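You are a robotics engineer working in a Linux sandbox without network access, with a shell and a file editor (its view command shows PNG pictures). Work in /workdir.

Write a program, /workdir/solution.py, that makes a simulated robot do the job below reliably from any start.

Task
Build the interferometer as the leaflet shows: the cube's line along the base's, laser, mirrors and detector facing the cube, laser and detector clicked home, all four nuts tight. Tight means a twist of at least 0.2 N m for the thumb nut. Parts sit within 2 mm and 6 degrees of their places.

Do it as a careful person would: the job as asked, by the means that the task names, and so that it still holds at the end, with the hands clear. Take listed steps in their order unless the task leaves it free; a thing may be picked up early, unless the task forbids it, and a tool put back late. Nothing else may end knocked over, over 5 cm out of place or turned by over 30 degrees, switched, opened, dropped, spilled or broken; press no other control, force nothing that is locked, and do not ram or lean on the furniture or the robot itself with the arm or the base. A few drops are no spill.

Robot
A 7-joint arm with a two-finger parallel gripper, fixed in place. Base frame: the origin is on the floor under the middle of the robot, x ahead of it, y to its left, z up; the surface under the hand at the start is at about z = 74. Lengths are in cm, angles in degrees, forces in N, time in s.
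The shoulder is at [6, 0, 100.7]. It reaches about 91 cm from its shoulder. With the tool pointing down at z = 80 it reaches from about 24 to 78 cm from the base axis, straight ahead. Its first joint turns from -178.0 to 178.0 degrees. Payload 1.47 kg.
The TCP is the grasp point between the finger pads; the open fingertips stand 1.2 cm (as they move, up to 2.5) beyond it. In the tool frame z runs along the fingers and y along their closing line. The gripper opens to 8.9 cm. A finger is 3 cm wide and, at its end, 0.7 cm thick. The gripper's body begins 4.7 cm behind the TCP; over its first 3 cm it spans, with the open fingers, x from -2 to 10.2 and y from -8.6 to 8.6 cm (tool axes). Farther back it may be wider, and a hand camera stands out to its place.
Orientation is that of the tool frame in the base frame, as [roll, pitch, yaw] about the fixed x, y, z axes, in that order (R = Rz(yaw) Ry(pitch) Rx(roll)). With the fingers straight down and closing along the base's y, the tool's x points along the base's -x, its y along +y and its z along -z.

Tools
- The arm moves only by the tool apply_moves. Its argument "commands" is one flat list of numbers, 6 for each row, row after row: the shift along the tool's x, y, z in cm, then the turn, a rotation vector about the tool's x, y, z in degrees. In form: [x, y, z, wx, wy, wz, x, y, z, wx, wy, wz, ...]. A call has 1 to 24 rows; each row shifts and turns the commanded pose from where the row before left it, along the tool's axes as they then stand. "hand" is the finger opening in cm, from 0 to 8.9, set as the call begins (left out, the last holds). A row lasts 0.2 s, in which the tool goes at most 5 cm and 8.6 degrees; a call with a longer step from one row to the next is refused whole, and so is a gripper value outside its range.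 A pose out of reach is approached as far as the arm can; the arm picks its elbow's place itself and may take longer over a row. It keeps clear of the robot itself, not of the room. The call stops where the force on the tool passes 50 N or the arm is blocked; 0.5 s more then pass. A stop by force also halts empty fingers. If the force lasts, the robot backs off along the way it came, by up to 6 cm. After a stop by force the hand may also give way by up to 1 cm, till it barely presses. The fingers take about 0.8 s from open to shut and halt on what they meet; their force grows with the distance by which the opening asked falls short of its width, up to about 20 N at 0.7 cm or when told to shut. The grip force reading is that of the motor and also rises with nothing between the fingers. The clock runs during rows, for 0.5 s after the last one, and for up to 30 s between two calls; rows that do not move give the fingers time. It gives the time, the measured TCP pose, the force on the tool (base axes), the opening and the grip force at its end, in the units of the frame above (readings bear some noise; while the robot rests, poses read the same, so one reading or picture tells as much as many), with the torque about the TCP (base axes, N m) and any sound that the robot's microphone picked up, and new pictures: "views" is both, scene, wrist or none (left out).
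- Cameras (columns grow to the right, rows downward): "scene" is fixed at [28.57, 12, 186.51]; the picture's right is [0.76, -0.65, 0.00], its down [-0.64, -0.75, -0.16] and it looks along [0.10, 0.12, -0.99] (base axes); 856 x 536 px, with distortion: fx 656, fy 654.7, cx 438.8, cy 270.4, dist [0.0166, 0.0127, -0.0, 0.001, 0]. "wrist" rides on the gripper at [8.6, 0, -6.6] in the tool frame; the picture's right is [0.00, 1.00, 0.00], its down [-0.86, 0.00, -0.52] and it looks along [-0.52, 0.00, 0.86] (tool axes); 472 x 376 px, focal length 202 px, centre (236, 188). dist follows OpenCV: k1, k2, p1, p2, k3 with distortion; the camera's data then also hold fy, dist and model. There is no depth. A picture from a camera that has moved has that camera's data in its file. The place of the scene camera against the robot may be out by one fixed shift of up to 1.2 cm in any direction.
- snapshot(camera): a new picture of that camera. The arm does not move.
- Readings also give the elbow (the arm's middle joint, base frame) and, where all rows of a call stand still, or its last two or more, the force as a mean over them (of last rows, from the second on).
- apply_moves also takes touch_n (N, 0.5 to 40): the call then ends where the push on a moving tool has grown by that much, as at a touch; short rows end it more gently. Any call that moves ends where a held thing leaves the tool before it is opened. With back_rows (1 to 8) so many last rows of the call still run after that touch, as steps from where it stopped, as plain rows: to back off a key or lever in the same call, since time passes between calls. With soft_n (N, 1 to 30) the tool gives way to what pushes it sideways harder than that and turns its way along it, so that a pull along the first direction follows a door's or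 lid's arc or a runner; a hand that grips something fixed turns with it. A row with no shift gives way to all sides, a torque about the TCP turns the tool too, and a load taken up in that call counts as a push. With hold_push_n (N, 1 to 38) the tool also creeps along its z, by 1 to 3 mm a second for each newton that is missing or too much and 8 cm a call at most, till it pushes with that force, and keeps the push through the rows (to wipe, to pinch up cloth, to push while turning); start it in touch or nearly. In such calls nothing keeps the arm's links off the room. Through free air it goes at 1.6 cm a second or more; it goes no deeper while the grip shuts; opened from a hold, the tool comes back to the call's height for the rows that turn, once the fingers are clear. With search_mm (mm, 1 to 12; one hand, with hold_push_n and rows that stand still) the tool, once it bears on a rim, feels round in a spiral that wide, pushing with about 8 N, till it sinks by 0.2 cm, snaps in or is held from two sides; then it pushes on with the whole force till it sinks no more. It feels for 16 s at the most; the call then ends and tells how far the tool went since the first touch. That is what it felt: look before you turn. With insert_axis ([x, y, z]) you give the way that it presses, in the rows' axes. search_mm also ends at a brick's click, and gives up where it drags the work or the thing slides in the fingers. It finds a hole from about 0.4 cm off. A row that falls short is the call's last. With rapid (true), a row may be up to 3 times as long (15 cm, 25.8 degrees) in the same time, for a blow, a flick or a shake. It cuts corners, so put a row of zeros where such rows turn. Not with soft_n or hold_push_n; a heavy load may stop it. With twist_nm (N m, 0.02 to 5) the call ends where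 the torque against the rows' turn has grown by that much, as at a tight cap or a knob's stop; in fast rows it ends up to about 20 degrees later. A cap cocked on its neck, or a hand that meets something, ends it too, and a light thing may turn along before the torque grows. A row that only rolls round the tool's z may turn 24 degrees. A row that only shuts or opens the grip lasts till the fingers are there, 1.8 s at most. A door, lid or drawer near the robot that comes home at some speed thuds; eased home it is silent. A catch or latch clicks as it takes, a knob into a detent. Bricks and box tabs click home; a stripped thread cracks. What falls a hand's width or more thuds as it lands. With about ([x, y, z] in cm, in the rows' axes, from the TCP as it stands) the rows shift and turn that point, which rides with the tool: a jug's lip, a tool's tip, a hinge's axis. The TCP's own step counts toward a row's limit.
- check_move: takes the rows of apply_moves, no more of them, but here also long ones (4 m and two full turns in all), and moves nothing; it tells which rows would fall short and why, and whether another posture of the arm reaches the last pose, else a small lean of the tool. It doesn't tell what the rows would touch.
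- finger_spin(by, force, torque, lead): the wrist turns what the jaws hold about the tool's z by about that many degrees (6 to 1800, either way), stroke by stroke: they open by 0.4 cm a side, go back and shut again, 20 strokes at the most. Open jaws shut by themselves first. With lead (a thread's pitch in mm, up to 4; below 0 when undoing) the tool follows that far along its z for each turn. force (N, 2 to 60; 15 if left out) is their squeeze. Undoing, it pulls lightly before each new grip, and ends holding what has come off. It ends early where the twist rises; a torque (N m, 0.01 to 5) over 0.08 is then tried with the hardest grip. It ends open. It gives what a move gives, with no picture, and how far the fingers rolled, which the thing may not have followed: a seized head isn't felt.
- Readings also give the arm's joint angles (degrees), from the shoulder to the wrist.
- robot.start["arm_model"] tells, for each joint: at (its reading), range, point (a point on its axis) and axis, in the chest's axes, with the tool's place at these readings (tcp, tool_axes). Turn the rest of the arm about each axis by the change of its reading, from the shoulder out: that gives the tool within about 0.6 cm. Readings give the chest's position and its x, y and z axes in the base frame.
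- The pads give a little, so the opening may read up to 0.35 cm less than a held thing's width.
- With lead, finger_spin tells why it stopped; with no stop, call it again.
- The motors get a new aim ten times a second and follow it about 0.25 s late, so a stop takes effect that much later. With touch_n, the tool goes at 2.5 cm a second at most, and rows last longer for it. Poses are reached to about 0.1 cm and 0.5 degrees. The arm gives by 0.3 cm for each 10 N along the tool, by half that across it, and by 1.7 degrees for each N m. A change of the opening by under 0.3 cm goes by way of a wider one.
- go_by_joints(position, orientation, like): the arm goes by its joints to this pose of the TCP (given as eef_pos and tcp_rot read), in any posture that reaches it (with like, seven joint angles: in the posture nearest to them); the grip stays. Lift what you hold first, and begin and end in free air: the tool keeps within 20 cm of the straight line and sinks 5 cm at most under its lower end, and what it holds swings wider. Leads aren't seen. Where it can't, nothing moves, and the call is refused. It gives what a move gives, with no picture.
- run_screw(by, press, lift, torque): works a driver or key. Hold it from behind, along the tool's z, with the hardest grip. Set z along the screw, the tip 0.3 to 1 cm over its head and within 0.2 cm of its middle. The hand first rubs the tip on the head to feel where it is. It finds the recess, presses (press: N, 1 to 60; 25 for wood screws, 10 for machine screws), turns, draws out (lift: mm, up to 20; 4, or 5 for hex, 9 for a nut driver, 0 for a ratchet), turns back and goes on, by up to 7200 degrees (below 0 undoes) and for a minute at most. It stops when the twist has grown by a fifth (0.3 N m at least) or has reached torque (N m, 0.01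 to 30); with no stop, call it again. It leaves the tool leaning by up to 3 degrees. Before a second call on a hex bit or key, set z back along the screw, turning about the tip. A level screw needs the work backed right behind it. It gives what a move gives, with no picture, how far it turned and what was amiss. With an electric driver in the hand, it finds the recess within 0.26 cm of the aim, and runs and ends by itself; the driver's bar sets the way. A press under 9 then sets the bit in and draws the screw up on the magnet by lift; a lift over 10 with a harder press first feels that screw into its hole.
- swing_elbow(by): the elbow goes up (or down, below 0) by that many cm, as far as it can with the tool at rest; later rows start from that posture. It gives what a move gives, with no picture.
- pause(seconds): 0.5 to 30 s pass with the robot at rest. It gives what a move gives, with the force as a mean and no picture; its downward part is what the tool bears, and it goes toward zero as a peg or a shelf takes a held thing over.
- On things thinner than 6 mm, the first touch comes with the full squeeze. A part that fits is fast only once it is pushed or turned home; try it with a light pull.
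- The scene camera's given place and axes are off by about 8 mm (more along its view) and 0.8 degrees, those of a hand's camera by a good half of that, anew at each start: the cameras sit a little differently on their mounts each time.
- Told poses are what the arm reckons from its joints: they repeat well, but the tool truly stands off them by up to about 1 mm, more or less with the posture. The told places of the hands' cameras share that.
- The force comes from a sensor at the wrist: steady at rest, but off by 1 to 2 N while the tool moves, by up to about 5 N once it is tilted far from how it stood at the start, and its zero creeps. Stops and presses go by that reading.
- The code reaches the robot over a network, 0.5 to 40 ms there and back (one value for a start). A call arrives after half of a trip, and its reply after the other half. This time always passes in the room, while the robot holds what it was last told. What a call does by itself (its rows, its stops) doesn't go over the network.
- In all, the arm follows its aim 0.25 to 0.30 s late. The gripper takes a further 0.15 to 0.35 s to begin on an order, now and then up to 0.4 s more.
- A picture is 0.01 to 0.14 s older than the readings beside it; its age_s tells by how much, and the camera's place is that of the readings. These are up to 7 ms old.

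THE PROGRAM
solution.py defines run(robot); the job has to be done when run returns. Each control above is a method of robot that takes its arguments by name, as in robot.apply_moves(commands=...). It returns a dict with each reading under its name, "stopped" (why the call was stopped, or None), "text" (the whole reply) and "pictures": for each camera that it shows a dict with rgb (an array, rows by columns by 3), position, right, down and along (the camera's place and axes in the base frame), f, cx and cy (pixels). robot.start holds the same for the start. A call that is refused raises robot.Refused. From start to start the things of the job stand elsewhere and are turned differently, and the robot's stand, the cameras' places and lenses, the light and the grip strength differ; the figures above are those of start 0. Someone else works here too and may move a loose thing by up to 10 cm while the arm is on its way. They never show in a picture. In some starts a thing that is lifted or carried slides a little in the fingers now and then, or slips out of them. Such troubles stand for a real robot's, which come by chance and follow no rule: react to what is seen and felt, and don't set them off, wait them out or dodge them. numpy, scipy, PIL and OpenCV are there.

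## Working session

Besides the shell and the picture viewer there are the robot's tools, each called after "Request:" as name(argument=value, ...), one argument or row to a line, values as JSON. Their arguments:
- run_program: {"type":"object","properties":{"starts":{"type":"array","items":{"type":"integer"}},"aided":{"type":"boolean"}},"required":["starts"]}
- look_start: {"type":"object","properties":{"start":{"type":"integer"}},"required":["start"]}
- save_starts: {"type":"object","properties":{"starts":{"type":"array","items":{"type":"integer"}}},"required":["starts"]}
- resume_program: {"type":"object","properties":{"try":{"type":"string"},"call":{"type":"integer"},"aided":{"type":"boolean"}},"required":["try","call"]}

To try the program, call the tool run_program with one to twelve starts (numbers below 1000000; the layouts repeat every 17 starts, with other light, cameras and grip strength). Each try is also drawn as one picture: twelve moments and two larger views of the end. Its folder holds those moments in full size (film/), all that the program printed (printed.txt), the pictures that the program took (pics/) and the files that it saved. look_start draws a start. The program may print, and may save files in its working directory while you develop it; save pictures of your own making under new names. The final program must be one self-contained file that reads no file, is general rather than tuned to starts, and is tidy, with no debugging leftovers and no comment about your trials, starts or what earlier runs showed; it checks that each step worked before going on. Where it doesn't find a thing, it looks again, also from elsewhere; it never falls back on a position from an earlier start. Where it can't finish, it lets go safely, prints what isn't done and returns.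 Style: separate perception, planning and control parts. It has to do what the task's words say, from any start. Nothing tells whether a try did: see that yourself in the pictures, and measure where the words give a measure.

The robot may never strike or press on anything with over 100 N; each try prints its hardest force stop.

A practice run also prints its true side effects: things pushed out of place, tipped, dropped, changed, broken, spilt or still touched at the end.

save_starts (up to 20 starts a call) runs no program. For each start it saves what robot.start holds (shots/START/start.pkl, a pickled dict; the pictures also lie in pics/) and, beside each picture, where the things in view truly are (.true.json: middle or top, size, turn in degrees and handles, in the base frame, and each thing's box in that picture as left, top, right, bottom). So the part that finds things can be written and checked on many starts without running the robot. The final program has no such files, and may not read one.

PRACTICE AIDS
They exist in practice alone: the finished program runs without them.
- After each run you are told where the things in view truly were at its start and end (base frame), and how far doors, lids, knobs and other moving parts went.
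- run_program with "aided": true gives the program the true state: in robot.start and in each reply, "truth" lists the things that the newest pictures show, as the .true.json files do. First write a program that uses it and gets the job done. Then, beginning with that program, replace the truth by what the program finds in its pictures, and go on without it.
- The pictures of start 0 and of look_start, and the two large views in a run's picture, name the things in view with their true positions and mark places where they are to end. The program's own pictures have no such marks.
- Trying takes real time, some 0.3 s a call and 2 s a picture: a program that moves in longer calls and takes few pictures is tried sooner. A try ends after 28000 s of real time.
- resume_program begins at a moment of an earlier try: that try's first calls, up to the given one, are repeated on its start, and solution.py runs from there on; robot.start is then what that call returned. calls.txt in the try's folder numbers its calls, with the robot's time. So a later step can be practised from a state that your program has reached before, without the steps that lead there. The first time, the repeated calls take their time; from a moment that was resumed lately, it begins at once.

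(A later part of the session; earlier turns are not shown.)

```bash
cd /workdir; kill 9529; cat src/34_grasp.py
```

```text
@dataclass
class Grasp:
    """The tool's pose in the thing's frame, the width between the pads, and the opening to come with."""
    tool: Pose
    width: float
    opening: float
    merit: float

    @property
    def hand(self):
        """All that the hand sweeps as it closes."""
        return hand_boxes(round(self.opening, 2), round(self.width, 2))

    @property
    def ajar(self):
        """The same, stopping just short of the thing."""
        return hand_boxes(round(self.opening, 2), round(self.width + 0.2, 2))


def closing_axes(handle):
    """The nearly level lines along which the fingers can close on a solid, with its width along each."""
    axes = handle.pose.R.T
    if not handle.round:
        lines = list(zip(axes, 2 * handle.half))
    elif abs(axes[2, 2]) > 0.7:
        lines = [(spoke, 2 * handle.half[0]) for spoke in turn(axes[2], np.arange(0, 180, 15)) @ axes[0]]
    else:
        lines = [(unit(np.cross(axes[2], EZ)), 2 * handle.half[0]), (axes[2], 2 * handle.half[2])]
    return [(sense * axis, width) for axis, width in lines for sense in (1, -1) if abs(axis[2]) < 0.6 and width < 6]


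def grasps(thing, leans):
    """All sensible grasps of a thing as it lies, with the tool at these leans from upright; the best first."""
    pad = np.array([(x, 0, -z) for x in midpoints(2.8, 0.14) for z in np.arange(0.12, 3.4, 0.14)])
    found = []
    for handle in [thing.solids[k] for k in thing.kind.handles]:
        for closing, width in closing_axes(handle):
            down = unit(closing * closing[2] - EZ)
            side = np.cross(closing, down)
            local = np.abs(down @ handle.pose.R)
            depth = local[2] * handle.half[2] + (math.hypot(*local[:2]) * handle.half[0] if handle.round
                                                 else local[:2] @ handle.half[:2])
            on_face = thing.kind.half[0] < 0.9 and thing.kind.period and abs(closing @ thing.pose.R[:, 0]) > 0.9
            standing = thing.pose.tilt < 30
            least, most = -0.25 if standing and thing.kind is NUT else 0, 2 * depth - (0.4 if standing else 0.24)
            lifts = [lift for lift in (-0.2, 0.02, 0.17, 0.3, 0.42, 0.55, 0.85, 1.15, 1.45, 1.8, 2.2)
                     if least < lift < most]
            for lean in leans:
                R = turn(closing, -lean) @ np.c_[side, closing, down]
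                sine = math.sin(math.radians(lean))
                ways = np.array(list(itertools.product(lifts, np.arange(-5, 6) * 0.4 if lean else np.arange(-2, 3) * 0.5)))
                tips = handle.pose.p + np.outer(depth - ways[:, 0] - 1.5 * abs(sine), down) + np.outer(ways[:, 1], side)
                touched = tips[:, None] + pad @ R.T
                inside = handle.distance(touched) < 0
                if handle.round and abs(closing @ handle.pose.R[:, 2]) < 0.5:
                    inside &= np.linalg.norm(handle.pose.local(touched)[..., :2], axis=-1) < 0.45
                for tip, (lift, _), points, mask in zip(tips, ways, touched, inside):
                    if mask.sum() >= 15:
                        off_centre = abs((points[mask].mean(0) - handle.pose.p) @ side)
                        bite = 2 * depth - lift - 1.5 * abs(sine)
                        merit = (2 * math.sqrt(min(mask.sum() / 150, 1)) - off_centre * (2.5 if handle.round else 1.2)
                                 - (0.2 if lean else 0.7) * abs((tip - handle.pose.p) @ side)
                                 - 0.4 * abs(bite - thing.kind.bite) - abs(lean) / 40 - 0.9 * on_face
                                 - 1.5 * abs(closing[2]))
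                        tool = thing.pose.inv() @ Pose(tip - R[:, 2] * finger_reach(width), R)
                        found += [Grasp(tool, width, width + 1.0, merit), Grasp(tool, width, width + 0.5, merit - 0.6)]
    return sorted(found, key=lambda grasp: -grasp.merit)


def twins(kind, pose):
    """The poses in which a kind looks the same as in this one, the same way up."""
    return [pose @ level((0, 0, 0), yaw) for yaw in np.arange(0, 360, kind.period or 15)]


def nearest_twin(kind, pose, like):
    return min(twins(kind, pose), key=lambda twin: twin.gap(like)[1])


@dataclass
class Transfer:
    """One pick and place: into the thing's seat if final, else onto a free spot of the bench."""
    thing: Thing
    grasp: Grasp
    origin: Pose
    goal: Pose
    final: bool = False
    seen: Pose = None           # where the camera saw the thing, in the tool's frame, once the fingers had closed

    def slip(self, change):
        """Notes that the thing has moved in the fingers; the change is in the tool's frame."""
        self.grasp, self.seen = replace(self.grasp, tool=self.grasp.tool @ change.inv()), change @ self.seen

    @property
    def in_place(self):
        """Whether the thing is one that fastens, and already stands on the way into its seat."""
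        kind, origin, goal = self.thing.kind, self.origin, self.goal
        return (self.final and kind in (NUT, LASER, DETECTOR) and apart(origin.p, goal.p) < 0.35
                and origin.gap(goal)[1] < 8 and (kind is NUT or origin.p[2] < goal.p[2] + 0.35))


class Planner:
    """Chooses viewpoints, routes and grasps that the arm reaches and that touch nothing else."""

    APPROACH, LIFT = 4.0, 2.5
    UPRIGHT_LEANS = (0, -12, 12, -24, 24, -34)
    TIPPING_LEANS = (-55, -62, -69, 30, 36)

    def __init__(self, kinematics, world):
        self.kinematics, self.world = kinematics, world
        self.mishaps = []           # poses of the tool at which something went wrong

    def distrust(self, tool):
        return sum(distance < 1.5 and angle < 10 for distance, angle in map(tool.gap, self.mishaps))

    def posture(self, tool, around, roll_room=6.0):
        """Joint angles for the tool's pose that keep the wrist and the forearm off the things, or None."""
        q = self.kinematics.posture(tool, roll_room)
        return q if q is not None and around.clearance(self.links(q)) > 0.5 else None

    def links(self, q):
        tool, joints, _ = self.kinematics.forward(q)
        return Boxes([Solid(Pose(joints[4] + share * (joints[3] - joints[4]), tool.R), np.full(3, 4.8))
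                      for share in (0, 0.25, 0.5, 0.75)])

    def room(self, grasp, pose, around):
        """Gaps between each obstacle and the hand, as it comes to hold a thing at the pose."""
        tool = pose @ grasp.tool
        gaps = around.gaps(grasp.hand, tool)
        if gaps.min() > 0.1:
            for way, share in itertools.product((-tool.R[:, 2], EZ), (0.5, 1)):
                gaps = np.minimum(gaps, around.gaps(grasp.hand, tool.shifted(way * share * self.APPROACH)))
        return gaps

    def approach(self, thing):
        """From how far the fingers come at a thing; less on the base, whose far side is hard to reach."""
        return self.APPROACH * (0.6 if self.world.on_base(thing.pose.p) else 1)

    def reaches(self, tool, around, back, rise):
        return (all(self.posture(tool.shifted(way), around) is not None for way in (0, -tool.R[:, 2] * back, EZ * rise))
                and self.above(tool.shifted(-tool.R[:, 2] * back), 13, None, around)[0] is not None)

    def choose_goal(self, grasp, goals, around, rise=3.0):
        """The first of the goals at which this grasp can let go."""
        for goal in goals:
            if (self.room(grasp, goal, around).min() > 0.15
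                    and self.reaches(goal @ grasp.tool, around, self.APPROACH / 2, rise)):
                return goal
        return None

    def best_transfer(self, thing, leans, goals_for, around=None, rise=3.0, any_will_do=False):
        """The best grasp that also suits one of its goals; goals_for(grasp) lists those."""
        around, bench = around or obstacles(self.world, thing), Boxes([bench_solid(self.world)])
        beside = around.top > min(solid.corners[:, 2].min() for solid in thing.solids) + 0.25
        own = Boxes(thing.solids)
        best, best_score, reached, failures = None, -np.inf, {}, {}
        for grasp in grasps(thing, leans):
            if grasp.merit + 1.5 <= best_score or (best and any_will_do):
                break
            tool, way = thing.pose @ grasp.tool, (*grasp.tool.R.round(2).ravel(), *(grasp.tool.p / 8).round())
            if not reached.get(way, True) or failures.get(way, 0) > 300:
                continue
            gaps = self.room(grasp, thing.pose, around)
            score = grasp.merit + 3 * gaps[beside].min(initial=0.5) - self.distrust(tool)
            if gaps.min() <= 0.1 or score <= best_score or own.clearance(grasp.ajar, tool) <= 0.03:
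                continue
            if way not in reached:
                reached[way] = self.reaches(tool, around, self.approach(thing), self.LIFT)
            goals = goals_for(grasp) if reached[way] else []
            if goals and bench.clearance(grasp.hand, goals[0] @ grasp.tool) <= 0.15:
                continue
            goal = self.choose_goal(grasp, goals, around, rise)
            if not goal:
                failures[way] = failures.get(way, 0) + (len(goals) or np.inf)
                continue
            fall = goal.p[2] - self.world.table - thing.kind.rest_height(goal.R)
            score -= self.distrust(goal @ grasp.tool) + (0 if self.world.on_base(goal.p) else fall)
            if score > best_score:
                best, best_score = Transfer(thing, grasp, thing.pose, goal), score
        return best

    def easiest_first(self, grasp, goals):
        """The goals in the order of how little they roll the wrist and how little the tool leans inward."""
        def strain(goal):
            tool = goal @ grasp.tool
            outward = unit((tool.p - self.kinematics.shoulder) * (1, 1, 0))
            return 3 * self.distrust(tool) - (tool.R[:, 0] + tool.R[:, 2] / 2) @ outward
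        return sorted(goals, key=strain)

    def free_spots(self, thing, radius, count=6):
        """Open places of the bench within easy reach, the best first."""
        world = self.world
        spots = bench_grid(world, 1.5).reshape(-1, 3)
        free = np.min([world.inset(spots) - 1] + [np.linalg.norm(spots - p, axis=1) - 10 for p in world.taken], axis=0)
        for other in world.things:
            for solid in other.solids[:4] if other is not thing else ():
                free = np.minimum(free, solid.distance(spots + 0.3 * EZ) - 4 * (other.kind is LEAFLET))
            if other.kind is WALL and other is not thing:
                free[np.all(np.abs(other.pose.local(spots)[:, :2]) < (9.6, 7.9), axis=1)] = 0
        reach = np.linalg.norm((spots - self.kinematics.shoulder)[:, :2], axis=1)
        cost = (0.03 * np.linalg.norm(spots - thing.pose.p, axis=1) - 0.5 * np.minimum(free - radius, 8)
                + 0.2 * np.maximum(np.abs(reach - 48) - 10, 0) + 1000 * (free < radius + 1.5))
        chosen = []
        while len(chosen) < count and cost.min() < 500:
            chosen.append(spots[cost.argmin()])
            cost[np.linalg.norm(spots - chosen[-1], axis=1) < 6] = 1000
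        return chosen

    def bench_poses(self, thing, R):
        """Poses with the side up that R has up, at each free spot in turn, in steps of yaw."""
        radius = 12.5 if thing.kind is WALL else 15 if thing.kind is LID else 2
        return [[Pose(spot + thing.kind.rest_height(R) * EZ, spin @ R) for spin in turn(EZ, np.arange(0, 360, 20))]
                for spot in self.free_spots(thing, radius)]

    def tipping(self, thing, **options):
        """A transfer that tips a lying or upside-down thing by a quarter turn towards standing."""
        kind, bench, known = thing.kind, Boxes([bench_solid(self.world)]), {}

        def goals_for(grasp):
            tool = thing.pose @ grasp.tool
            axis = tool.R[:, 1] * -np.sign(np.cross(-EZ, tool.R[:, 2]) @ tool.R[:, 1])
            R = settle(kind, Pose(R=turn(axis, 90) @ thing.pose.R)).R
            if kind.uprightness(R) < kind.uprightness(thing.pose.R) + 0.4:
                return []
            key = R.round(1).tobytes()
            if key not in known:
                known[key] = self.bench_poses(thing, R)
            goals = [goal for poses in known[key] for goal in self.easiest_first(grasp, poses)[:6]]
            if goals and (kind is NUT or kind.rest_height(R) < 0.7):    # the fingers meet the bench before so flat a thing
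                fall = max(0.25 - bench.clearance(grasp.hand, goals[0] @ grasp.tool), 0)
                return [goal.raised(fall) for goal in goals] if fall < 1.6 else []
            return goals

        return self.best_transfer(thing, self.TIPPING_LEANS, goals_for, **options)

    def shifting(self, thing, places):
        """A transfer that puts a thing, as it lies, in one of the places."""
        return self.best_transfer(thing, self.UPRIGHT_LEANS + (34, -45), lambda grasp: [
            goal for poses in places for goal in self.easiest_first(grasp, poses)[:6]])

    def parking(self, transfer):
        """Where to set the held thing down again as it lay; its old place if no other will do."""
        thing, grasp = transfer.thing, transfer.grasp
        places = self.bench_poses(thing, settle(thing.kind, transfer.origin).R)
        goals = [goal for poses in places for goal in self.easiest_first(grasp, poses)[:6]]
        return self.choose_goal(grasp, goals, obstacles(self.world, thing)) or transfer.origin

    def seating(self, thing, seat, **options):
        """A transfer of a standing thing into its seat."""
        goals = twins(thing.kind, self.world.base.pose @ seat)
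        if apart(thing.pose.p, goals[0].p) < 0.35:
            goals = [goal for goal in goals if goal.gap(thing.pose)[1] < 8] or goals

        def goals_for(grasp):
            on_axis = np.linalg.norm(grasp.tool.p[:2]) < 0.02 and grasp.tool.tilt > 179
            return self.easiest_first(grasp, goals) if on_axis or thing.kind is not NUT else []

        transfer = self.best_transfer(thing, (0,) if thing.kind is NUT else self.UPRIGHT_LEANS, goals_for,
                                      rise=HOVER_HEIGHTS[thing.kind], **options)
        return transfer and replace(transfer, final=True)

    def advancing(self, thing, seat, **options):
        """A transfer that seats a standing thing, or tips up one that lies."""
        if thing.pose.tilt < 8:
            return self.seating(thing, seat, **options)
        return self.tipping(thing, **options) if thing.pose.tilt > 40 else None

    def handy_places(self, thing, seat):
        """Poses on the bench from which a thing could be taken further."""
        around, origin, places = obstacles(self.world, thing), thing.pose, []
        for poses in self.bench_poses(thing, settle(thing.kind, origin).R):
            places.append([])
            for pose in poses[::2]:
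                thing.pose = pose
                if self.advancing(thing, seat, around=around, any_will_do=True):
                    places[-1].append(pose)
            if sum(map(len, places)) >= 10:
                break
        thing.pose = origin
        return places

    def neighbours(self, thing, seat):
        """What may be taken away to get at a thing or its seat: loose things first, then those that sit unfastened."""
        def gap(other):
            points = [thing.pose.p] + ([] if other.built_in and other.kind is not WALL else [self.world.base.pose(seat.p)])
            return min(solid.distance(point) for solid in other.solids for point in points)

        others = [other for other in self.world.things if other is not thing and other.kind in (*SMALL_KINDS, WALL, LID)]
        others.sort(key=gap)
        near = [other for other in others if not other.built_in and gap(other) < 6]
        if thing.kind in SMALL_KINDS and thing.kind is not NUT:
            near += [other for other in others if other.built_in and other.kind is WALL and gap(other) < 6]
            near += [other for other in others if other.built_in and other.kind in SMALL_KINDS
                     and other.kind not in (LASER, DETECTOR, NUT) and gap(other) < 3]
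        return near

    def next_transfer(self, thing, seat):
        """The next transfer that brings a thing nearer its seat; if it is hemmed in, one that clears a neighbour."""
        transfer = self.advancing(thing, seat) or self.shifting(thing, self.handy_places(thing, seat))
        if transfer:
            return transfer
        for other in self.neighbours(thing, seat):
            transfer = self.shifting(other, self.bench_poses(other, settle(other.kind, other.pose).R))
            if transfer:
                return transfer
        self.world.bumps = []
        raise Trouble(f"no way to take hold of the {thing.kind.name}")

    def blanketed(self, without=None):
        """The obstacles, under a blanket that covers small things wherever they may be."""
        return obstacles(self.world, without, BLANKET)

    def viewpoints(self, point, count, distance=5.5, first=0):
        """Tool poses round a point from which the camera sees it well, as different as can be."""
        around, hand = self.blanketed(), hand_boxes(WIDE_OPEN)
        screens = [solid for thing in self.world.things for solid in thing.solids
                   if thing.kind is not LID and solid.distance(point) > 0.6]
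        azimuth, options = self.kinematics.azimuth(point), []
        for heading in range(-150, 151, 25):
            for extra, lean in sorted(itertools.product((0, 1, 2.5, 5, 9), (0, 12, 25, 38)), key=lambda x: x[0] + x[1] / 6):
                R = turn(turn(EZ, azimuth) @ EY, -lean) @ hand_down(azimuth + heading)
                tool = Pose(point - R[:, 2] * (distance + extra), R)
                if around.clearance(hand, tool) > 1.0 and self.posture(tool, around) is not None:
                    eye = tool(CAMERA_SEAT)
                    hidden = np.mean([any(solid.entry(eye, ray[None])[0] < np.linalg.norm(point - eye) for solid in screens)
                                      for ray in unit(point + np.outer((-0.7, 0, 0.7), EZ) - eye)])
                    options.append((tool, unit(eye - point), heading, extra / 20 + 1.2 * hidden + self.distrust(tool)))
                    break
        chosen = []

        def cost(option):
            _, sight_line, heading, flaws = option
            if not chosen:
                return flaws + abs(heading - first) / 300
            return flaws - min(np.linalg.norm(sight_line - other[1]) for other in chosen)

        while options and len(chosen) < count:
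            chosen.append(min(options, key=cost))
            options = [option for option in options if option is not chosen[-1]]
        if not chosen:
            raise Trouble("no place to look from")
        return [option[0] for option in sorted(chosen, key=lambda option: option[2])]

    def above(self, tool, height, q, around):
        """The pose raised to a height over the bench (slantwise if that is out of reach), with its joint angles."""
        rise = max(self.world.table + height - tool.p[2], 0)
        if q is not None and rise and self.kinematics.stretched(q):
            q = np.r_[q[:3], 45, q[4:]]
        for slant in (0, 0.35, 0.8):
            pose = tool.shifted(rise * (EZ + slant * self.kinematics.handier(tool.p)))
            joints = self.posture(pose, around) if q is None else self.kinematics.descend(pose, q)
            if joints is not None and (not self.kinematics.stretched(joints) or rise == 0 or slant == 0.8):
                return pose, joints
        return None, None

    def route(self, start, q, goal, leaving, moving, without=None):
        """A clear way: the pose to rise to, the joint angles to swing through, and the pose to sink from.

        moving are the hand and its load on the way, leaving all that they sweep as the fingers are set for it.
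        """
        around, covered = obstacles(self.world, without), self.blanketed(without)
        for height in (0, 8, 10, 12, 14, 17, 21, 26, 32):
            (risen, first), (sunk, last) = self.above(start, height, q, around), self.above(goal, height, None, around)
            if risen and sunk and covered.clearance(leaving, risen) > 0.5:
                path = np.linspace(first, last, 2 + int(np.abs(last - first).max() / 3))
                if all(covered.clearance(moving, self.kinematics.forward(joints)[0]) > 0.9
                       and around.clearance(self.links(joints)) > 0.4 for joints in path):
                    return risen, path, sunk
        raise Trouble("no clear way for the arm")
```

```bash
cd /workdir; cat src/50_build.py src/60_run.py
```

```text
class Handler:
    """Picks things up, carries them, and sets them down or in."""

    def __init__(self, pilot, world):
        self.pilot, self.arm, self.planner, self.world = pilot, pilot.arm, pilot.planner, world

    def pick(self, transfer):
        """Takes hold of the thing, after a last look that it still lies there."""
        arm, world, thing, grasp = self.arm, self.world, transfer.thing, transfer.grasp
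        tool = thing.pose @ grasp.tool
        self.pilot.travel(tool.shifted(-tool.R[:, 2] * self.planner.approach(thing)), grasp.opening)
        if not still_there(thing, arm.look(), world):
            raise Trouble(f"the {thing.kind.name} is no longer where it was")
        if arm.glide(tool, 0.5, touch_n=5):
            world.bumps += [solid.placed(arm.tool) for solid in fingertip_shadows(grasp.opening)]
            if arm.tool.gap(tool)[0] > 0.5:
                self.pilot.back_off()
                raise Trouble(f"the fingers met something on their way to the {thing.kind.name}")
            short = tool.R[:, 2] * (tool.local(arm.tool.p)[2] - 0.12)       # near enough: it takes hold a little higher
            arm.move(tool.shifted(short))
            grasp = transfer.grasp = replace(grasp, tool=thing.pose.inv() @ arm.aim)
        arm.set_hand(0)
        debug("closed", arm.width, grasp.width, arm.reply["finger_force"], arm.reply["ft_force"])
        if abs(arm.width + 0.05 - grasp.width) > min(0.35, grasp.width / 2):
            arm.set_hand(max(grasp.opening, arm.width + 0.5))
            self.pilot.back_off()
            raise Trouble(f"the fingers did not close on the {thing.kind.name} as they should")
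        world.bumps, arm.held, thing.step = [], transfer, None
        transfer.seen = find_in_hand(thing, grasp.tool.inv(), arm.look(), world)[0]

    def lift(self):
        """Lifts the held thing straight off where it lay, gently in case it is caught."""
        held = self.arm.held
        height = HOVER_HEIGHTS[held.thing.kind] if self.world.on_base(held.origin.p) else Planner.LIFT
        self.arm.move(self.arm.aim.raised(height), 0.5, touch_n=7)

    def check_hold(self):
        if not self.arm.holding:
            raise Trouble(f"the {self.arm.held.thing.kind.name} has slipped out")

    def check_grip(self):
        """Makes sure of how the thing sits in the fingers, and returns the picture of it."""
        held, view = self.arm.held, self.arm.look()
        kind = held.thing.kind
        self.check_hold()
        seen, edges = follow_in_hand(held.thing, held.seen, view, self.world)
        distance, angle = seen.gap(held.seen)
        askew = kind in SMALL_KINDS and (distance > 0.65 or angle > 13 or seen_shift(kind, held.seen, seen) > 0.35)
        debug("shift", f"{seen_shift(kind, held.seen, seen):.2f} d{distance:.2f} a{angle:.1f} e{edges:.2f}")
        if kind not in SMALL_KINDS:
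            held.grasp, held.seen = replace(held.grasp, tool=seen.inv()), seen
        elif askew:
            held.slip(seen @ held.seen.inv())
        elif (sunk := sunk_in_hand(held.thing, held.seen, view, self.world)) > 0.17:
            debug("sunk", sunk)
            held.slip(Pose(-sunk * view.tool.R[2]))
        if askew or edges < 0.2:
            raise Trouble(f"the {kind.name} has slid in the fingers")
        held.thing.pose = view.tool @ held.grasp.tool.inv()
        return view

    def let_go(self):
        """Opens a little and draws the fingers back."""
        arm, held = self.arm, self.arm.held
        held.thing.pose, arm.held = arm.tool @ held.grasp.tool.inv(), None
        arm.set_hand(held.grasp.width + 0.7)
        arm.aim = arm.tool
        self.pilot.back_off()

    def put_down(self):
        """Carries the held thing to its goal on the bench and sets it down there, by touch."""
        arm, held = self.arm, self.arm.held
        self.pilot.travel(held.goal.raised(3) @ held.grasp.tool)
        if not arm.glide(held.goal.raised(1.1) @ held.grasp.tool, 0.4, touch_n=3):
            arm.glide(held.goal.raised(-1) @ held.grasp.tool, 0.1, touch_n=3)
        early = (arm.tool @ held.grasp.tool.inv()).p[2] - held.goal.p[2]
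        debug("put down", (arm.tool @ held.grasp.tool.inv()).p - held.goal.p, arm.reply["ft_force"], bool(arm.reply["stopped"]))
        self.check_hold()
        if early > 0.7 and len(self.world.taken) < 3:
            self.world.taken.append(held.goal.p)
            raise Trouble(f"something is in the way where the {held.thing.kind.name} was to be set down")
        self.let_go()
        held.thing.pose = held.goal

    def aim(self, seat, height):
        """Holds the thing that high over its seat, by what the camera shows; returns the tool's pose when it is home."""
        arm, held, world = self.arm, self.arm.held, self.world

        def home():
            return nearest_twin(held.thing.kind, world.base.pose @ seat, held.goal) @ held.grasp.tool

        arm.move(home().raised(height), 0.8, touch_n=8)
        if not track_base(world, [self.check_grip()]):
            raise Trouble("the base is not where it was")
        arm.move(home().raised(height), 0.8, touch_n=8)
        return home()

    def lower_home(self, home):
        """Goes down by touch, feeling for the way in where the thing catches; returns how high it stays."""
        arm = self.arm
        for tries in range(3):
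            if tries:
                arm.press(8, 3)
                debug("searched", arm.tool.p - home.p)
            if not tries or arm.tool.p[2] - home.p[2] > 0.1:
                arm.glide(arm.aim.raised(home.p[2] - arm.aim.p[2] - 0.5), 0.1, touch_n=4)
            debug("lowered", arm.tool.p - home.p, arm.reply["ft_force"])
            self.check_hold()
            if arm.tool.p[2] - home.p[2] < 0.2:
                break
        return arm.tool.p[2] - home.p[2]

    def click_home(self, clicks):
        """Pushes till the catch is heard to take; failing that, tries it with a light pull."""
        arm = self.arm
        for force in (10, 16, 24):
            if arm.clicks == clicks:
                arm.press(force)
        if arm.clicks == clicks and not arm.glide(arm.tool.raised(0.4), 0.1, touch_n=2.5):
            raise Trouble(f"the {arm.held.thing.kind.name} did not click home")

    def tighten(self, home):
        """Sets the held nut on its thread and runs it down till it is tight."""
        arm = self.arm
        arm.glide(home.raised(-0.25), 0.1, touch_n=3)
        debug("nut lowered", arm.tool.p - home.p)
        for _ in range(2):
            if arm.tool.p[2] - home.p[2] > ENTRY_HEIGHTS[NUT] - 0.2:
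                arm.press(5, 3)
                debug("nut searched", arm.tool.p - home.p)
        self.check_hold()
        if arm.tool.p[2] - home.p[2] > ENTRY_HEIGHTS[NUT] - 0.15 or apart(arm.tool.p, home.p) > 0.55:
            raise Trouble("the nut did not go onto its stud")
        wrist, twists = arm.joints[6], []
        for _ in range(8):
            twists.append(arm.screw_down(NUT_TORQUE, NUT_PITCH))
            debug("spun", arm.tool.p - home.p, twists[-1], arm.reply["joint angles"])
            if arm.width < arm.held.grasp.width - 0.6:
                arm.glide(arm.tool.raised(3), 0.5)
                raise Trouble("the nut has come off its stud")
            if twists[-1] >= 1.2 * TIGHT or sum(twist >= TIGHT for twist in twists) == 3:
                return
            if arm.reply["stopped"] or arm.tool.p[2] < home.p[2] or apart(arm.tool.p, home.p) > 0.12:
                arm.set_hand(arm.held.grasp.width + 1.2)
                arm.roll_back(home.raised(max(arm.tool.p[2] - home.p[2], 0)), wrist)
        raise Trouble("the nut did not come tight")

    def insert(self, seat):
        """Brings the held thing home in its seat."""
        held, clicks = self.arm.held, self.arm.clicks
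        kind, home = held.thing.kind, held.goal @ held.grasp.tool
        if not held.in_place:
            self.lift()
            self.pilot.travel(home.raised(HOVER_HEIGHTS[kind]))
            self.aim(seat, HOVER_HEIGHTS[kind])
            home = self.aim(seat, ENTRY_HEIGHTS[kind] + 0.5)
        if kind is NUT:
            self.tighten(home)
        elif self.lower_home(home) > (0.2 if ENTRY_HEIGHTS[kind] == RIM else 0.9):     # the others cannot topple
            raise Trouble(f"the {kind.name} did not go into its place")
        if kind in (LASER, DETECTOR):
            self.click_home(clicks)

    def note_fall(self):
        """Notes that the thing has left the fingers about here, and raises the hand off whatever lies below."""
        arm, world, thing = self.arm, self.world, self.arm.held.thing
        p, arm.held = thing.pose.p, None
        if thing.kind in SMALL_KINDS:
            thing.pose = level(np.r_[p[:2], world.support(p) + thing.kind.rest_height(np.eye(3))], thing.pose.yaw)
            thing.weight = np.inf
        else:
            world.forget(thing)
            world.taken.append(p)
        arm.glide(arm.tool.raised(max(world.table + (13 if thing.kind in SMALL_KINDS else 18) - arm.tool.p[2], 1)), 1.0)

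    def set_aside(self):
        """After a mishap: puts what is still held on the bench, or notes where it fell."""
        arm, held = self.arm, self.arm.held
        arm.set_hand(0)
        arm.aim, thing = arm.tool, held.thing
        thing.pose = arm.tool @ held.grasp.tool.inv()
        if not arm.holding:
            return self.note_fall()
        low = self.world.table + 7 - min(solid.corners[:, 2].min() for solid in thing.solids)
        stopped = low > 0 and arm.glide(arm.tool.raised(low), 0.3, touch_n=7)
        if stopped and "reach" not in stopped:
            if arm.holding:
                arm.glide(arm.tool.raised(-3), 0.1, touch_n=3)
                self.let_go()
            raise Trouble(f"the {thing.kind.name} could not be lifted")
        held.goal, held.final = self.planner.parking(held), False
        return self.put_down()


class Builder:
    """Carries out the leaflet's steps."""

    ATTEMPTS = 16       # for each step

    def __init__(self, arm, world):
        self.arm, self.world, self.planner = arm, world, Planner(arm.kinematics, world)
        pilot = Pilot(arm, self.planner)
        self.scout, self.handler = Scout(pilot, world), Handler(pilot, world)
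        self.unchecked = None       # a thing that was put in its seat but not yet looked at there
        self.shaken = False         # whether there was a mishap since the built-in parts were last looked over
        self.hemmed = None          # the step for whose thing a neighbour has been taken away

    def recover(self):
        """Frees the hand after a mishap, and looks where things have got to."""
        mishap = self.arm.held is not None
        if mishap:
            self.shaken = True
            self.handler.set_aside()
        if self.world.taken:
            self.scout.survey()
        if mishap:
            self.scout.check_base(self.scout.pilot.look_round(self.world.base.pose.p, 1, 14))

    def look_over(self):
        """Makes sure that what was built in is still in its place; the steps of any strays are open again."""
        strays, self.shaken = self.scout.strays(), False
        for thing in strays:
            thing.step = self.hemmed = None
        if strays:
            raise Trouble(f"out of place: {', '.join(thing.kind.name for thing in strays)}")

    def carry_out(self, transfer, seat):
        """One pick and place; where it fails with the thing in hand or untouched, the planner is told."""
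        arm, handler = self.arm, self.handler
        debug("plan", transfer.thing.kind.name, transfer.final, f"lean {180 - (transfer.thing.pose @ transfer.grasp.tool).tilt:.0f}",
              f"t{transfer.origin.tilt:.0f} w{transfer.grasp.width:.1f}/{transfer.grasp.opening:.1f} m{transfer.grasp.merit:.2f}", transfer.grasp.tool.p)
        try:
            handler.pick(transfer)
            if transfer.final:
                handler.insert(seat)
                self.unchecked = transfer.thing
                handler.let_go()
            else:
                handler.lift()
                handler.put_down()
        except Trouble:
            if arm.holding or not arm.held:
                self.planner.mishaps.append((transfer.goal if arm.held else transfer.origin) @ transfer.grasp.tool)
            raise

    def attempt(self, step):
        """Brings the thing for one of the leaflet's steps nearer its seat; once it is seen there, the step is done."""
        kind, seat = STEPS[step]
        if not self.unchecked:
            thing = self.scout.locate(kind, seat)
            transfer = self.planner.next_transfer(thing, seat)
            if transfer.final and (kind in (WALL, LID) or self.shaken and kind is not NUT):
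                self.look_over()
            if transfer.thing is not thing:
                self.hemmed = step
            self.carry_out(transfer, seat)
            if transfer.thing is thing:
                self.hemmed = None
        if self.unchecked:
            thing, seated = self.unchecked, self.scout.is_seated(self.unchecked, seat)
            self.unchecked = None
            if not seated:
                raise Trouble(f"the {kind.name} does not sit right")
            thing.step, self.planner.mishaps = step, []

    def build(self):
        while self.scout.surveys < 2 and not {WALL, LID, LEAFLET} <= {thing.kind for thing in self.world.things}:
            self.scout.survey()
        attempts = [0] * len(STEPS)
        while self.world.open_steps:
            step = self.hemmed if self.hemmed in self.world.open_steps else self.world.open_steps[0]
            attempts[step] += 1
            if attempts[step] > self.ATTEMPTS:
                raise Lost(f"the {STEPS[step][0].name} could not be built in")
            try:
                self.recover()
                self.attempt(step)
            except Trouble as trouble:
                print(f"Trying again: {trouble}.")

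    def stand_clear(self):
        """Sets down what is still held and raises the hand well over the bench."""
        arm = self.arm
        for _ in range(4):
            try:
                if arm.held:
                    self.handler.set_aside()
                arm.glide(self.planner.above(arm.tool, 26, arm.joints, None)[0] or arm.tool.raised(5))
                return
            except Trouble as trouble:
                print(f"While standing clear: {trouble}.")


def run(robot):
    arm, builder = Arm(robot), None
    try:
        builder = Builder(arm, find_base(arm))
        builder.build()
        print("The interferometer is built.")
    except (Lost, Trouble) as reason:
        left = builder.world.open_steps if builder else range(len(STEPS))
        print(f"Stopped: {reason}. Not built in: {', '.join(STEPS[step][0].name for step in left)}.")
    finally:
        if builder:
            builder.stand_clear()
```

```bash
cd /workdir; cat src/40_arm.py src/45_pilot.py
```

```text
# ======================================================================================
# Control
# ======================================================================================

class Arm:
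    """The robot's controls in terms of poses, and its wrist camera."""

    def __init__(self, robot):
        self.robot, self.reply = robot, robot.start
        self.kinematics, self.optics = Kinematics(robot.start), Optics()
        self.aim = self.tool        # the pose that the arm was last told to take
        self.clicks = 0             # how many catches were heard to take
        self.held = None            # the transfer under way

    @property
    def tool(self):
        return Pose(self.reply["eef_pos"], Rotation.from_euler("xyz", self.reply["tcp_rot"], degrees=True).as_matrix())

    @property
    def joints(self):
        return np.array(self.reply["joint angles"], float)

    @property
    def width(self):
        return self.reply["width"]

    @property
    def holding(self):
        """Whether the fingers still have the thing between them."""
        return self.held is not None and self.width > 0.4 * self.held.grasp.width

    def call(self, control, **arguments):
        """Runs one control and tells why it stopped early, if it did."""
        try:
            self.reply = getattr(self.robot, control)(**arguments)
        except self.robot.Refused as refusal:
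            raise Refusal(f"{control} was refused: {refusal}") from None
        self.clicks += any(sound in str(self.reply.get("heard")) for sound in ("snap", "click"))
        return self.reply["stopped"] or ("the pose is out of reach" if "out of reach" in self.reply["text"] else None)

    def glide(self, target, step=2.0, **options):
        """Goes straight to the pose, in rows of at most that step; tells why it stopped early, if it did."""
        while True:
            distance, angle = self.aim.gap(target)
            count = max(1, math.ceil(distance / step - 1e-6), math.ceil(angle / (3 * min(step, 2.5)) - 1e-6))
            spin = Rotation.from_matrix(self.aim.R.T @ target.R).as_rotvec(degrees=True) / count
            shift = (target.p - self.aim.p) @ self.aim.R / count
            rows = [np.r_[Rotation.from_rotvec(-k * spin, degrees=True).apply(shift), spin] for k in range(min(count, 24))]
            begin = self.aim
            self.aim = begin @ Pose(len(rows) * shift, Rotation.from_rotvec(len(rows) * spin, degrees=True).as_matrix())
            stopped = self.call("apply_moves", commands=np.ravel(rows).tolist(), **options)
            if stopped:
                way = unit(self.aim.p - begin.p)
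                self.aim = Pose(begin.p + way * (way @ (self.tool.p - begin.p)), self.aim.R if angle < 1 else self.tool.R)
            if stopped or count <= 24:
                return stopped

    def move(self, target, step=2.0, **options):
        """A straight move that has to arrive."""
        stopped = self.glide(target, step, **options)
        if not stopped and self.tool.gap(target)[0] > 0.25:
            self.aim = self.tool
            stopped = self.glide(target, step, **options)
        if stopped or self.tool.gap(target)[0] > 0.6:
            raise Trouble(f"a move ended early: {stopped or 'it fell short'}")

    def press(self, force, search=0):
        """Pushes straight down; with a search width (mm), feels round for the hole first."""
        options = dict(search_mm=search) if search else {}
        self.call("apply_moves", commands=[0] * 18, hold_push_n=force, insert_axis=(-self.tool.R[2]).tolist(), **options)
        self.aim = self.tool
        self.glide(self.tool.raised(-0.3), 0.1, touch_n=0.5)      # a stop by touch takes the push off again

    def screw_down(self, torque, lead):
        """Turns what lies between the jaws clockwise for a while; returns the twist that ended it, or 0."""
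        stopped = self.call("finger_spin", by=1800, torque=torque, lead=lead) or ""
        self.aim = self.tool
        felt = re.search(r"at about ([0-9.]+) N m", stopped)
        return torque if "rose to the torque" in stopped else float(felt[1]) if felt else 0.0

    def roll_back(self, pose, wrist):
        """Goes to a pose on the tool's own axis, rolling the way that brings the last joint back to that angle."""
        self.move(self.aim @ level((0, 0, 0), (wrist - self.joints[6]) / 2), 2.5)
        self.move(pose, 2.5)

    def swing_to(self, pose, q):
        orientation = Rotation.from_matrix(pose.R).as_euler("xyz", degrees=True)
        stopped = self.call("go_by_joints", position=pose.p.tolist(), orientation=orientation.tolist(), like=q.tolist())
        self.aim = self.tool if stopped else pose
        if stopped or (self.held and not self.holding):
            raise Trouble(f"a swing was broken off: {stopped or 'the fingers are empty'}")

    def swing_along(self, path, end):
        """Follows joint angles to the pose at their end, in swings short enough to keep near a straight line."""
        poses = [self.kinematics.forward(q)[0] for q in path[:-1]] + [end]
        points, last = np.array([pose.p for pose in poses]), len(path) - 1
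        here, there = 0, last
        while here < last:
            arc = points[here:there + 1]
            bulge = np.linalg.norm(np.cross(arc - arc[0], unit(arc[-1] - arc[0])), axis=1).max()
            sag = min(arc[0, 2], arc[-1, 2]) - arc[:, 2].min()
            if bulge < 10 and sag < 3.5 and np.abs(path[there] - path[here])[:6].max() < 50:
                try:
                    self.swing_to(poses[there], path[there])
                    here = there
                except Refusal:
                    if there - here == 1:
                        self.move(poses[there])
                        here = there
            there = last if here == there else (here + there + 1) // 2

    def carry_along(self, path, end):
        """Goes the same way slowly, so that a thing which slips is not flung; tells whether the posture is the same."""
        poses = [self.kinematics.forward(q)[0] for q in np.linspace(path[0], path[-1], 6 * len(path))[:-1]] + [end]
        marks = [self.aim]
        for pose, following in zip(poses, poses[1:]):
            if max(np.divide(marks[-1].gap(following), (2.5, 7.5))) > 1:
                marks.append(pose)
        marks.append(end)
        rows = [np.r_[step.p, Rotation.from_matrix(step.R).as_rotvec(degrees=True)]
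                for step in (a.inv() @ b for a, b in zip(marks, marks[1:]))]
        stopped = None
        while rows and not stopped:
            stopped, rows = self.call("apply_moves", commands=np.ravel(rows[:24]).tolist()), rows[24:]
        self.aim = self.tool if stopped else end
        debug("carried", self.joints - path[-1], np.round(self.tool.gap(end), 2))
        if not self.holding or stopped and "reach" not in stopped:
            raise Trouble(f"carrying was broken off: {stopped or 'the fingers are empty'}")
        return not stopped and np.abs(self.joints - path[-1]).max() < 20

    def set_hand(self, opening):
        self.call("apply_moves", commands=[0] * 6, hand=float(np.clip(opening, 0, WIDE_OPEN)))

    def look(self):
        self.call("apply_moves", commands=[0] * 6, views="wrist")
        return View(self.reply["pictures"]["wrist"], self.tool, self.width, self.optics)


class Pilot:
    """Takes the hand about over the bench, and to places to look from."""

    def __init__(self, arm, planner):
        self.arm, self.planner = arm, planner

    def travel(self, goal, opening=None, by_joints=False):
        """Takes the tool, with what it holds, over everything to the pose; empty fingers are set to the opening."""
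        arm, held = self.arm, self.arm.held
        load = [CAMERA_POD] + (Thing(held.thing.kind, held.grasp.tool.inv()).solids if held else [])
        width = opening or arm.width
        leaving = Boxes(hand_solids(max(width, arm.width), min(width, arm.width)) + load)
        risen, path, sunk = self.planner.route(arm.tool, arm.joints, goal, leaving, Boxes(hand_solids(width) + load),
                                               held and held.thing)
        if arm.tool.gap(risen)[0] > 0.2:
            arm.move(risen)
        if abs(width - arm.width) > 0.15:
            arm.set_hand(width)
        if by_joints or not held:
            arm.swing_along(path, sunk)
        elif not arm.carry_along(path, sunk):
            return self.travel(goal, by_joints=True)
        if sunk.gap(goal)[0] > 0.05:
            arm.move(goal, 1.5, touch_n=10)

    def back_off(self):
        """Draws the fingers back along their length, slowly at first."""
        start = self.arm.aim
        way = -start.R[:, 2] * Planner.APPROACH
        self.arm.move(start.shifted(way / 2), 0.5)
        if self.arm.kinematics.posture(start.shifted(way), 0) is not None:
            self.arm.glide(start.shifted(way))

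    def look_from(self, tools):
        """Pictures from those of the tool's poses that the arm gets to."""
        views = []
        for tool in tools:
            try:
                self.travel(tool, WIDE_OPEN)
                views.append(self.arm.look())
            except Trouble as trouble:
                self.planner.mishaps.append(tool)
                print(f"Skipping a view: {trouble}.")
        if not views:
            raise Trouble("no picture could be taken")
        return views

    def look_down(self, eyes):
        """Pictures from high over everything, with the camera as near these points as the arm reaches."""
        kinematics = self.arm.kinematics
        found = [kinematics.camera_at(eye, hand_down(kinematics.azimuth(eye), -25)) for eye in eyes]
        return self.look_from([tool for tool, _ in found if tool])

    def look_round(self, point, count=3, distance=5.5, first=0):
        """Close pictures of a point from different sides."""
        tools = self.planner.viewpoints(point, count, distance, first)
        if self.arm.tool.gap(tools[-1])[1] < self.arm.tool.gap(tools[0])[1]:
            tools.reverse()
        return self.look_from(tools)


# The side of the base that the camera is on, its place from there (outward, to the left, up), and the tool's lean.
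CALIBRATION_VIEWS = [(0, (-9, -19, 25), -25), (0, (-9, 19, 25), -25), (0, (2, 0, 20), -25), (0, (13, 0, 15), 18),
                     (80, (7, 0, 17), 0), (155, (7, 0, 17), 0), (90, (0, 0, 19), -30), (-80, (13, 0, 15), 18),
                     (-155, (7, 0, 17), 0), (-90, (0, 0, 19), -30)]


def find_base(arm):
    """Finds the base and, from its dots, the camera's true seat and the bench's height."""
    kinematics = arm.kinematics

    def look(eye, heading, lean):
        tool, q = kinematics.camera_at(eye, hand_down(heading, lean))
        try:
            if tool:
                arm.swing_to(tool, q)
                return arm.look()
        except Trouble as trouble:
            print(f"Skipping a view: {trouble}.")
        return None

    def from_above(point):
        return look(np.r_[point[:2], NOMINAL_TABLE + 38], kinematics.azimuth(point), -25)

    view = View(arm.reply["pictures"]["wrist"], arm.tool, arm.width, arm.optics)
    for azimuth in (20, -20, 60, -60, 0, 40, -40, None):
        likeness, pose = guess_base(view) if view else (0, None)
        if 0.3 < likeness < 0.5:
            view = from_above(pose.p + 6 * unit((kinematics.shoulder - pose.p) * (1, 1, 0)))
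            likeness, pose = guess_base(view) if view else (0, None)
        if likeness > 0.4:
            views = [look(pose.p + turn(EZ, heading) @ place, heading, lean)
                     for side, place, lean in CALIBRATION_VIEWS for heading in [kinematics.azimuth(pose.p) + side]]
            views = [view for view in views if view]
            try:
                world = World(calibrate(views, pose, arm.optics))
                arm.optics.balance = white_balance(views, world.base.pose)
                track_base(world, views)
                return world
            except Trouble as trouble:
                print(f"Looking further for the base: {trouble}.")
        if azimuth is not None:
            view = from_above(kinematics.shoulder + 55 * turn(EZ, azimuth) @ EX)
    raise Lost("the base was not found")


class Scout:
    """Finds things, and looks whether they sit right."""

    SURVEYS = [[(45, 10), (42, -12), (24, -12), (25, 10), (6, -12), (0, 10), (-12, -12), (-25, 10), (-30, -12),
                (-48, -12), (-45, 10)],
               [(52, -14), (50, 6), (36, 22), (33, -3), (33, -18), (15, -18), (14, 6), (-3, -18), (-14, 6),
                (-21, -18), (-39, -18), (-35, 0), (-36, 22), (-52, 4), (-54, -14)]]

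    def __init__(self, pilot, world):
        self.pilot, self.world = pilot, world
        self.surveys = 0

    def survey(self):
        """Looks over the whole bench, from other places than the last time, and maps it anew."""
        world = self.world
        height = 25 - 3 * (self.surveys % 3) * ({WALL, LID} <= {thing.kind for thing in world.things})
        views = self.pilot.look_down([world.base.pose((x, y, height)) for x, y in self.SURVEYS[self.surveys % 2]])
        if not self.surveys:
            world.outline = bench_outline(views, world)
        self.surveys += 1
        map_bench(world, views)

    def check_base(self, views):
        """Makes sure of where the base stands, with further pictures from above if these do not show it."""
        world = self.world
        if not track_base(world, views):
            views = self.pilot.look_down(world.base.pose([(-9, -9, 27), (0, 2, 27), (9, -9, 27)]))
            if not (track_base(world, views) or find_moved_base(world, views)):
                raise Trouble("the base was not recognised")

    def inspect(self, lead):
        """Looks closely at the place of a lead; returns the thing of that kind which is there, if any."""
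        world, kind = self.world, lead.kind
        point = lead.pose.p + max(world.support(lead.pose.p, lead) + 1.3 - lead.pose.p[2], 0) * EZ
        try:
            views = self.pilot.look_round(point, 3, 5.5 if kind in SMALL_KINDS else 14 if kind is WALL else 10)
        except Trouble:
            world.forget(lead)
            raise
        if kind in SMALL_KINDS:
            identify(world, views, point, 6.5, exact=True)
            near = [thing for thing in world.loose(kind) if apart(thing.pose.p, point) < 3]
            return max(near, key=lambda thing: thing.weight, default=None)
        match = examine_large(lead, views, world)
        debug("large", kind.name, lead.pose.local(match.pose.p), f"q{match.quality:.2f} e{match.edges:.2f} t{match.pose.tilt:.1f}")
        if match.quality < kind.doubt or match.edges < 0.2:
            world.forget(lead)
            return None
        far, lead.pose = apart(match.pose.p, point) > 4, match.pose
        return self.inspect(lead) if far else lead

    def search_round(self, point):
        """A wider look round a place where a thing was lost."""
        point = np.r_[point[:2], self.world.table + 1.3]
        identify(self.world, self.pilot.look_round(point, 3, 14), point, 14)

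    def locate(self, kind, seat):
        """A thing of that kind, just seen from close by."""
        world = self.world
        for _ in range(3):
            tried = []
            while len(tried) < 8:
                leads = [lead for lead in world.ranked(kind, (world.base.pose @ seat).p)
                         if all(apart(lead.pose.p, place) > 1.2 for place in tried)]
                if not leads:
                    break
                believed = leads[0] in world.things
                tried.append(leads[0].pose.p)
                thing = self.inspect(leads[0])
                if thing:
                    return thing
                if believed and kind in SMALL_KINDS:
                    self.search_round(tried[-1])
            print(f"The {kind.name} is not where it was thought to be; looking over the bench again.")
            self.survey()
        raise Lost(f"the {kind.name} was not found")

    def is_seated(self, thing, seat):
        """Looks whether a thing sits in its seat, from more sides before it says no."""
        world, views = self.world, []
        for first in (0, 120):
            views += self.pilot.look_round((world.base.pose @ seat).p, 2, 5.5 if thing.kind in SMALL_KINDS else 12, first)
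            self.check_base(views)
            goal = nearest_twin(thing.kind, world.base.pose @ seat, thing.pose)
            if in_seat(thing, goal, views, world):
                thing.pose = goal
                return True
        return False

    def strays(self):
        """Those of the parts built into the sockets that are seen to be no longer there."""
        world = self.world
        views = self.pilot.look_round(world.base.pose.raised(1.4).p, 3, 12)
        self.check_base(views)
        parts = [thing for thing in world.things if thing.built_in and thing.step < len(SOCKETS)]
        return [part for part in parts if any(Sight(view, world, [part]).shows(part.pose.p) > 0.5 for view in views)
                and not in_seat(part, part.pose, views, world) and not self.is_seated(part, STEPS[part.step][1])]
```

```bash
cd /workdir; cat w/tr.sh; ls runs/024_start242 | head; cat runs/024_start242/printed.txt | head -60; wc -l runs/024_start242/trace.txt
```

```text
#!/bin/bash
# w/tr.sh run from to [width] : trace between call numbers, without swings and looks
awk -v a=$2 -v b=$3 '/^[0-9]+ /{n=$1} n>=a&&n<=b' /workdir/runs/$1/trace.txt | grep -v 'swing_to.*J4 [0-9]* $\|look<look_from\|move<travel.*J4 [0-9]* $\|set_hand<travel' | sed "s/stopped in row \([0-9]*\): the force on the tool changed.*/TOUCH\1/; s/, 'insert_axis': \[[^]]*\]//; s/; the commanded pose is now the measured one/ ANCHOR/; s/-0\.0\([],]\)/0\1/g; s/ 0\.0\([],]\)/ 0\1/g; s/, /,/g" | cut -c1-${4:-230}
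calls.txt
film
film.png
log.pkl
pics
printed.txt
solution.py
trace.txt
[96] !drop mirror [ 4. -2.  7.]
[165 s1] something is in the way where the mirror was to be set down.
[276 s1] a move ended early: stopped in row 2: the force on the tool changed by
[316 s1] a move ended early: stopped in row 3: the force on the tool changed by
[356 s1] a move ended early: stopped in row 3: the force on the tool changed by
[396 s1] the mirror has slid in the fingers.
[684 s1] a move ended early: stopped in row 2: the force on the tool changed by
[724 s1] LOST the mirror could not be built in
[734] ==== end done 1 t 1554 real 2512 MB 511
1029 runs/024_start242/trace.txt
```

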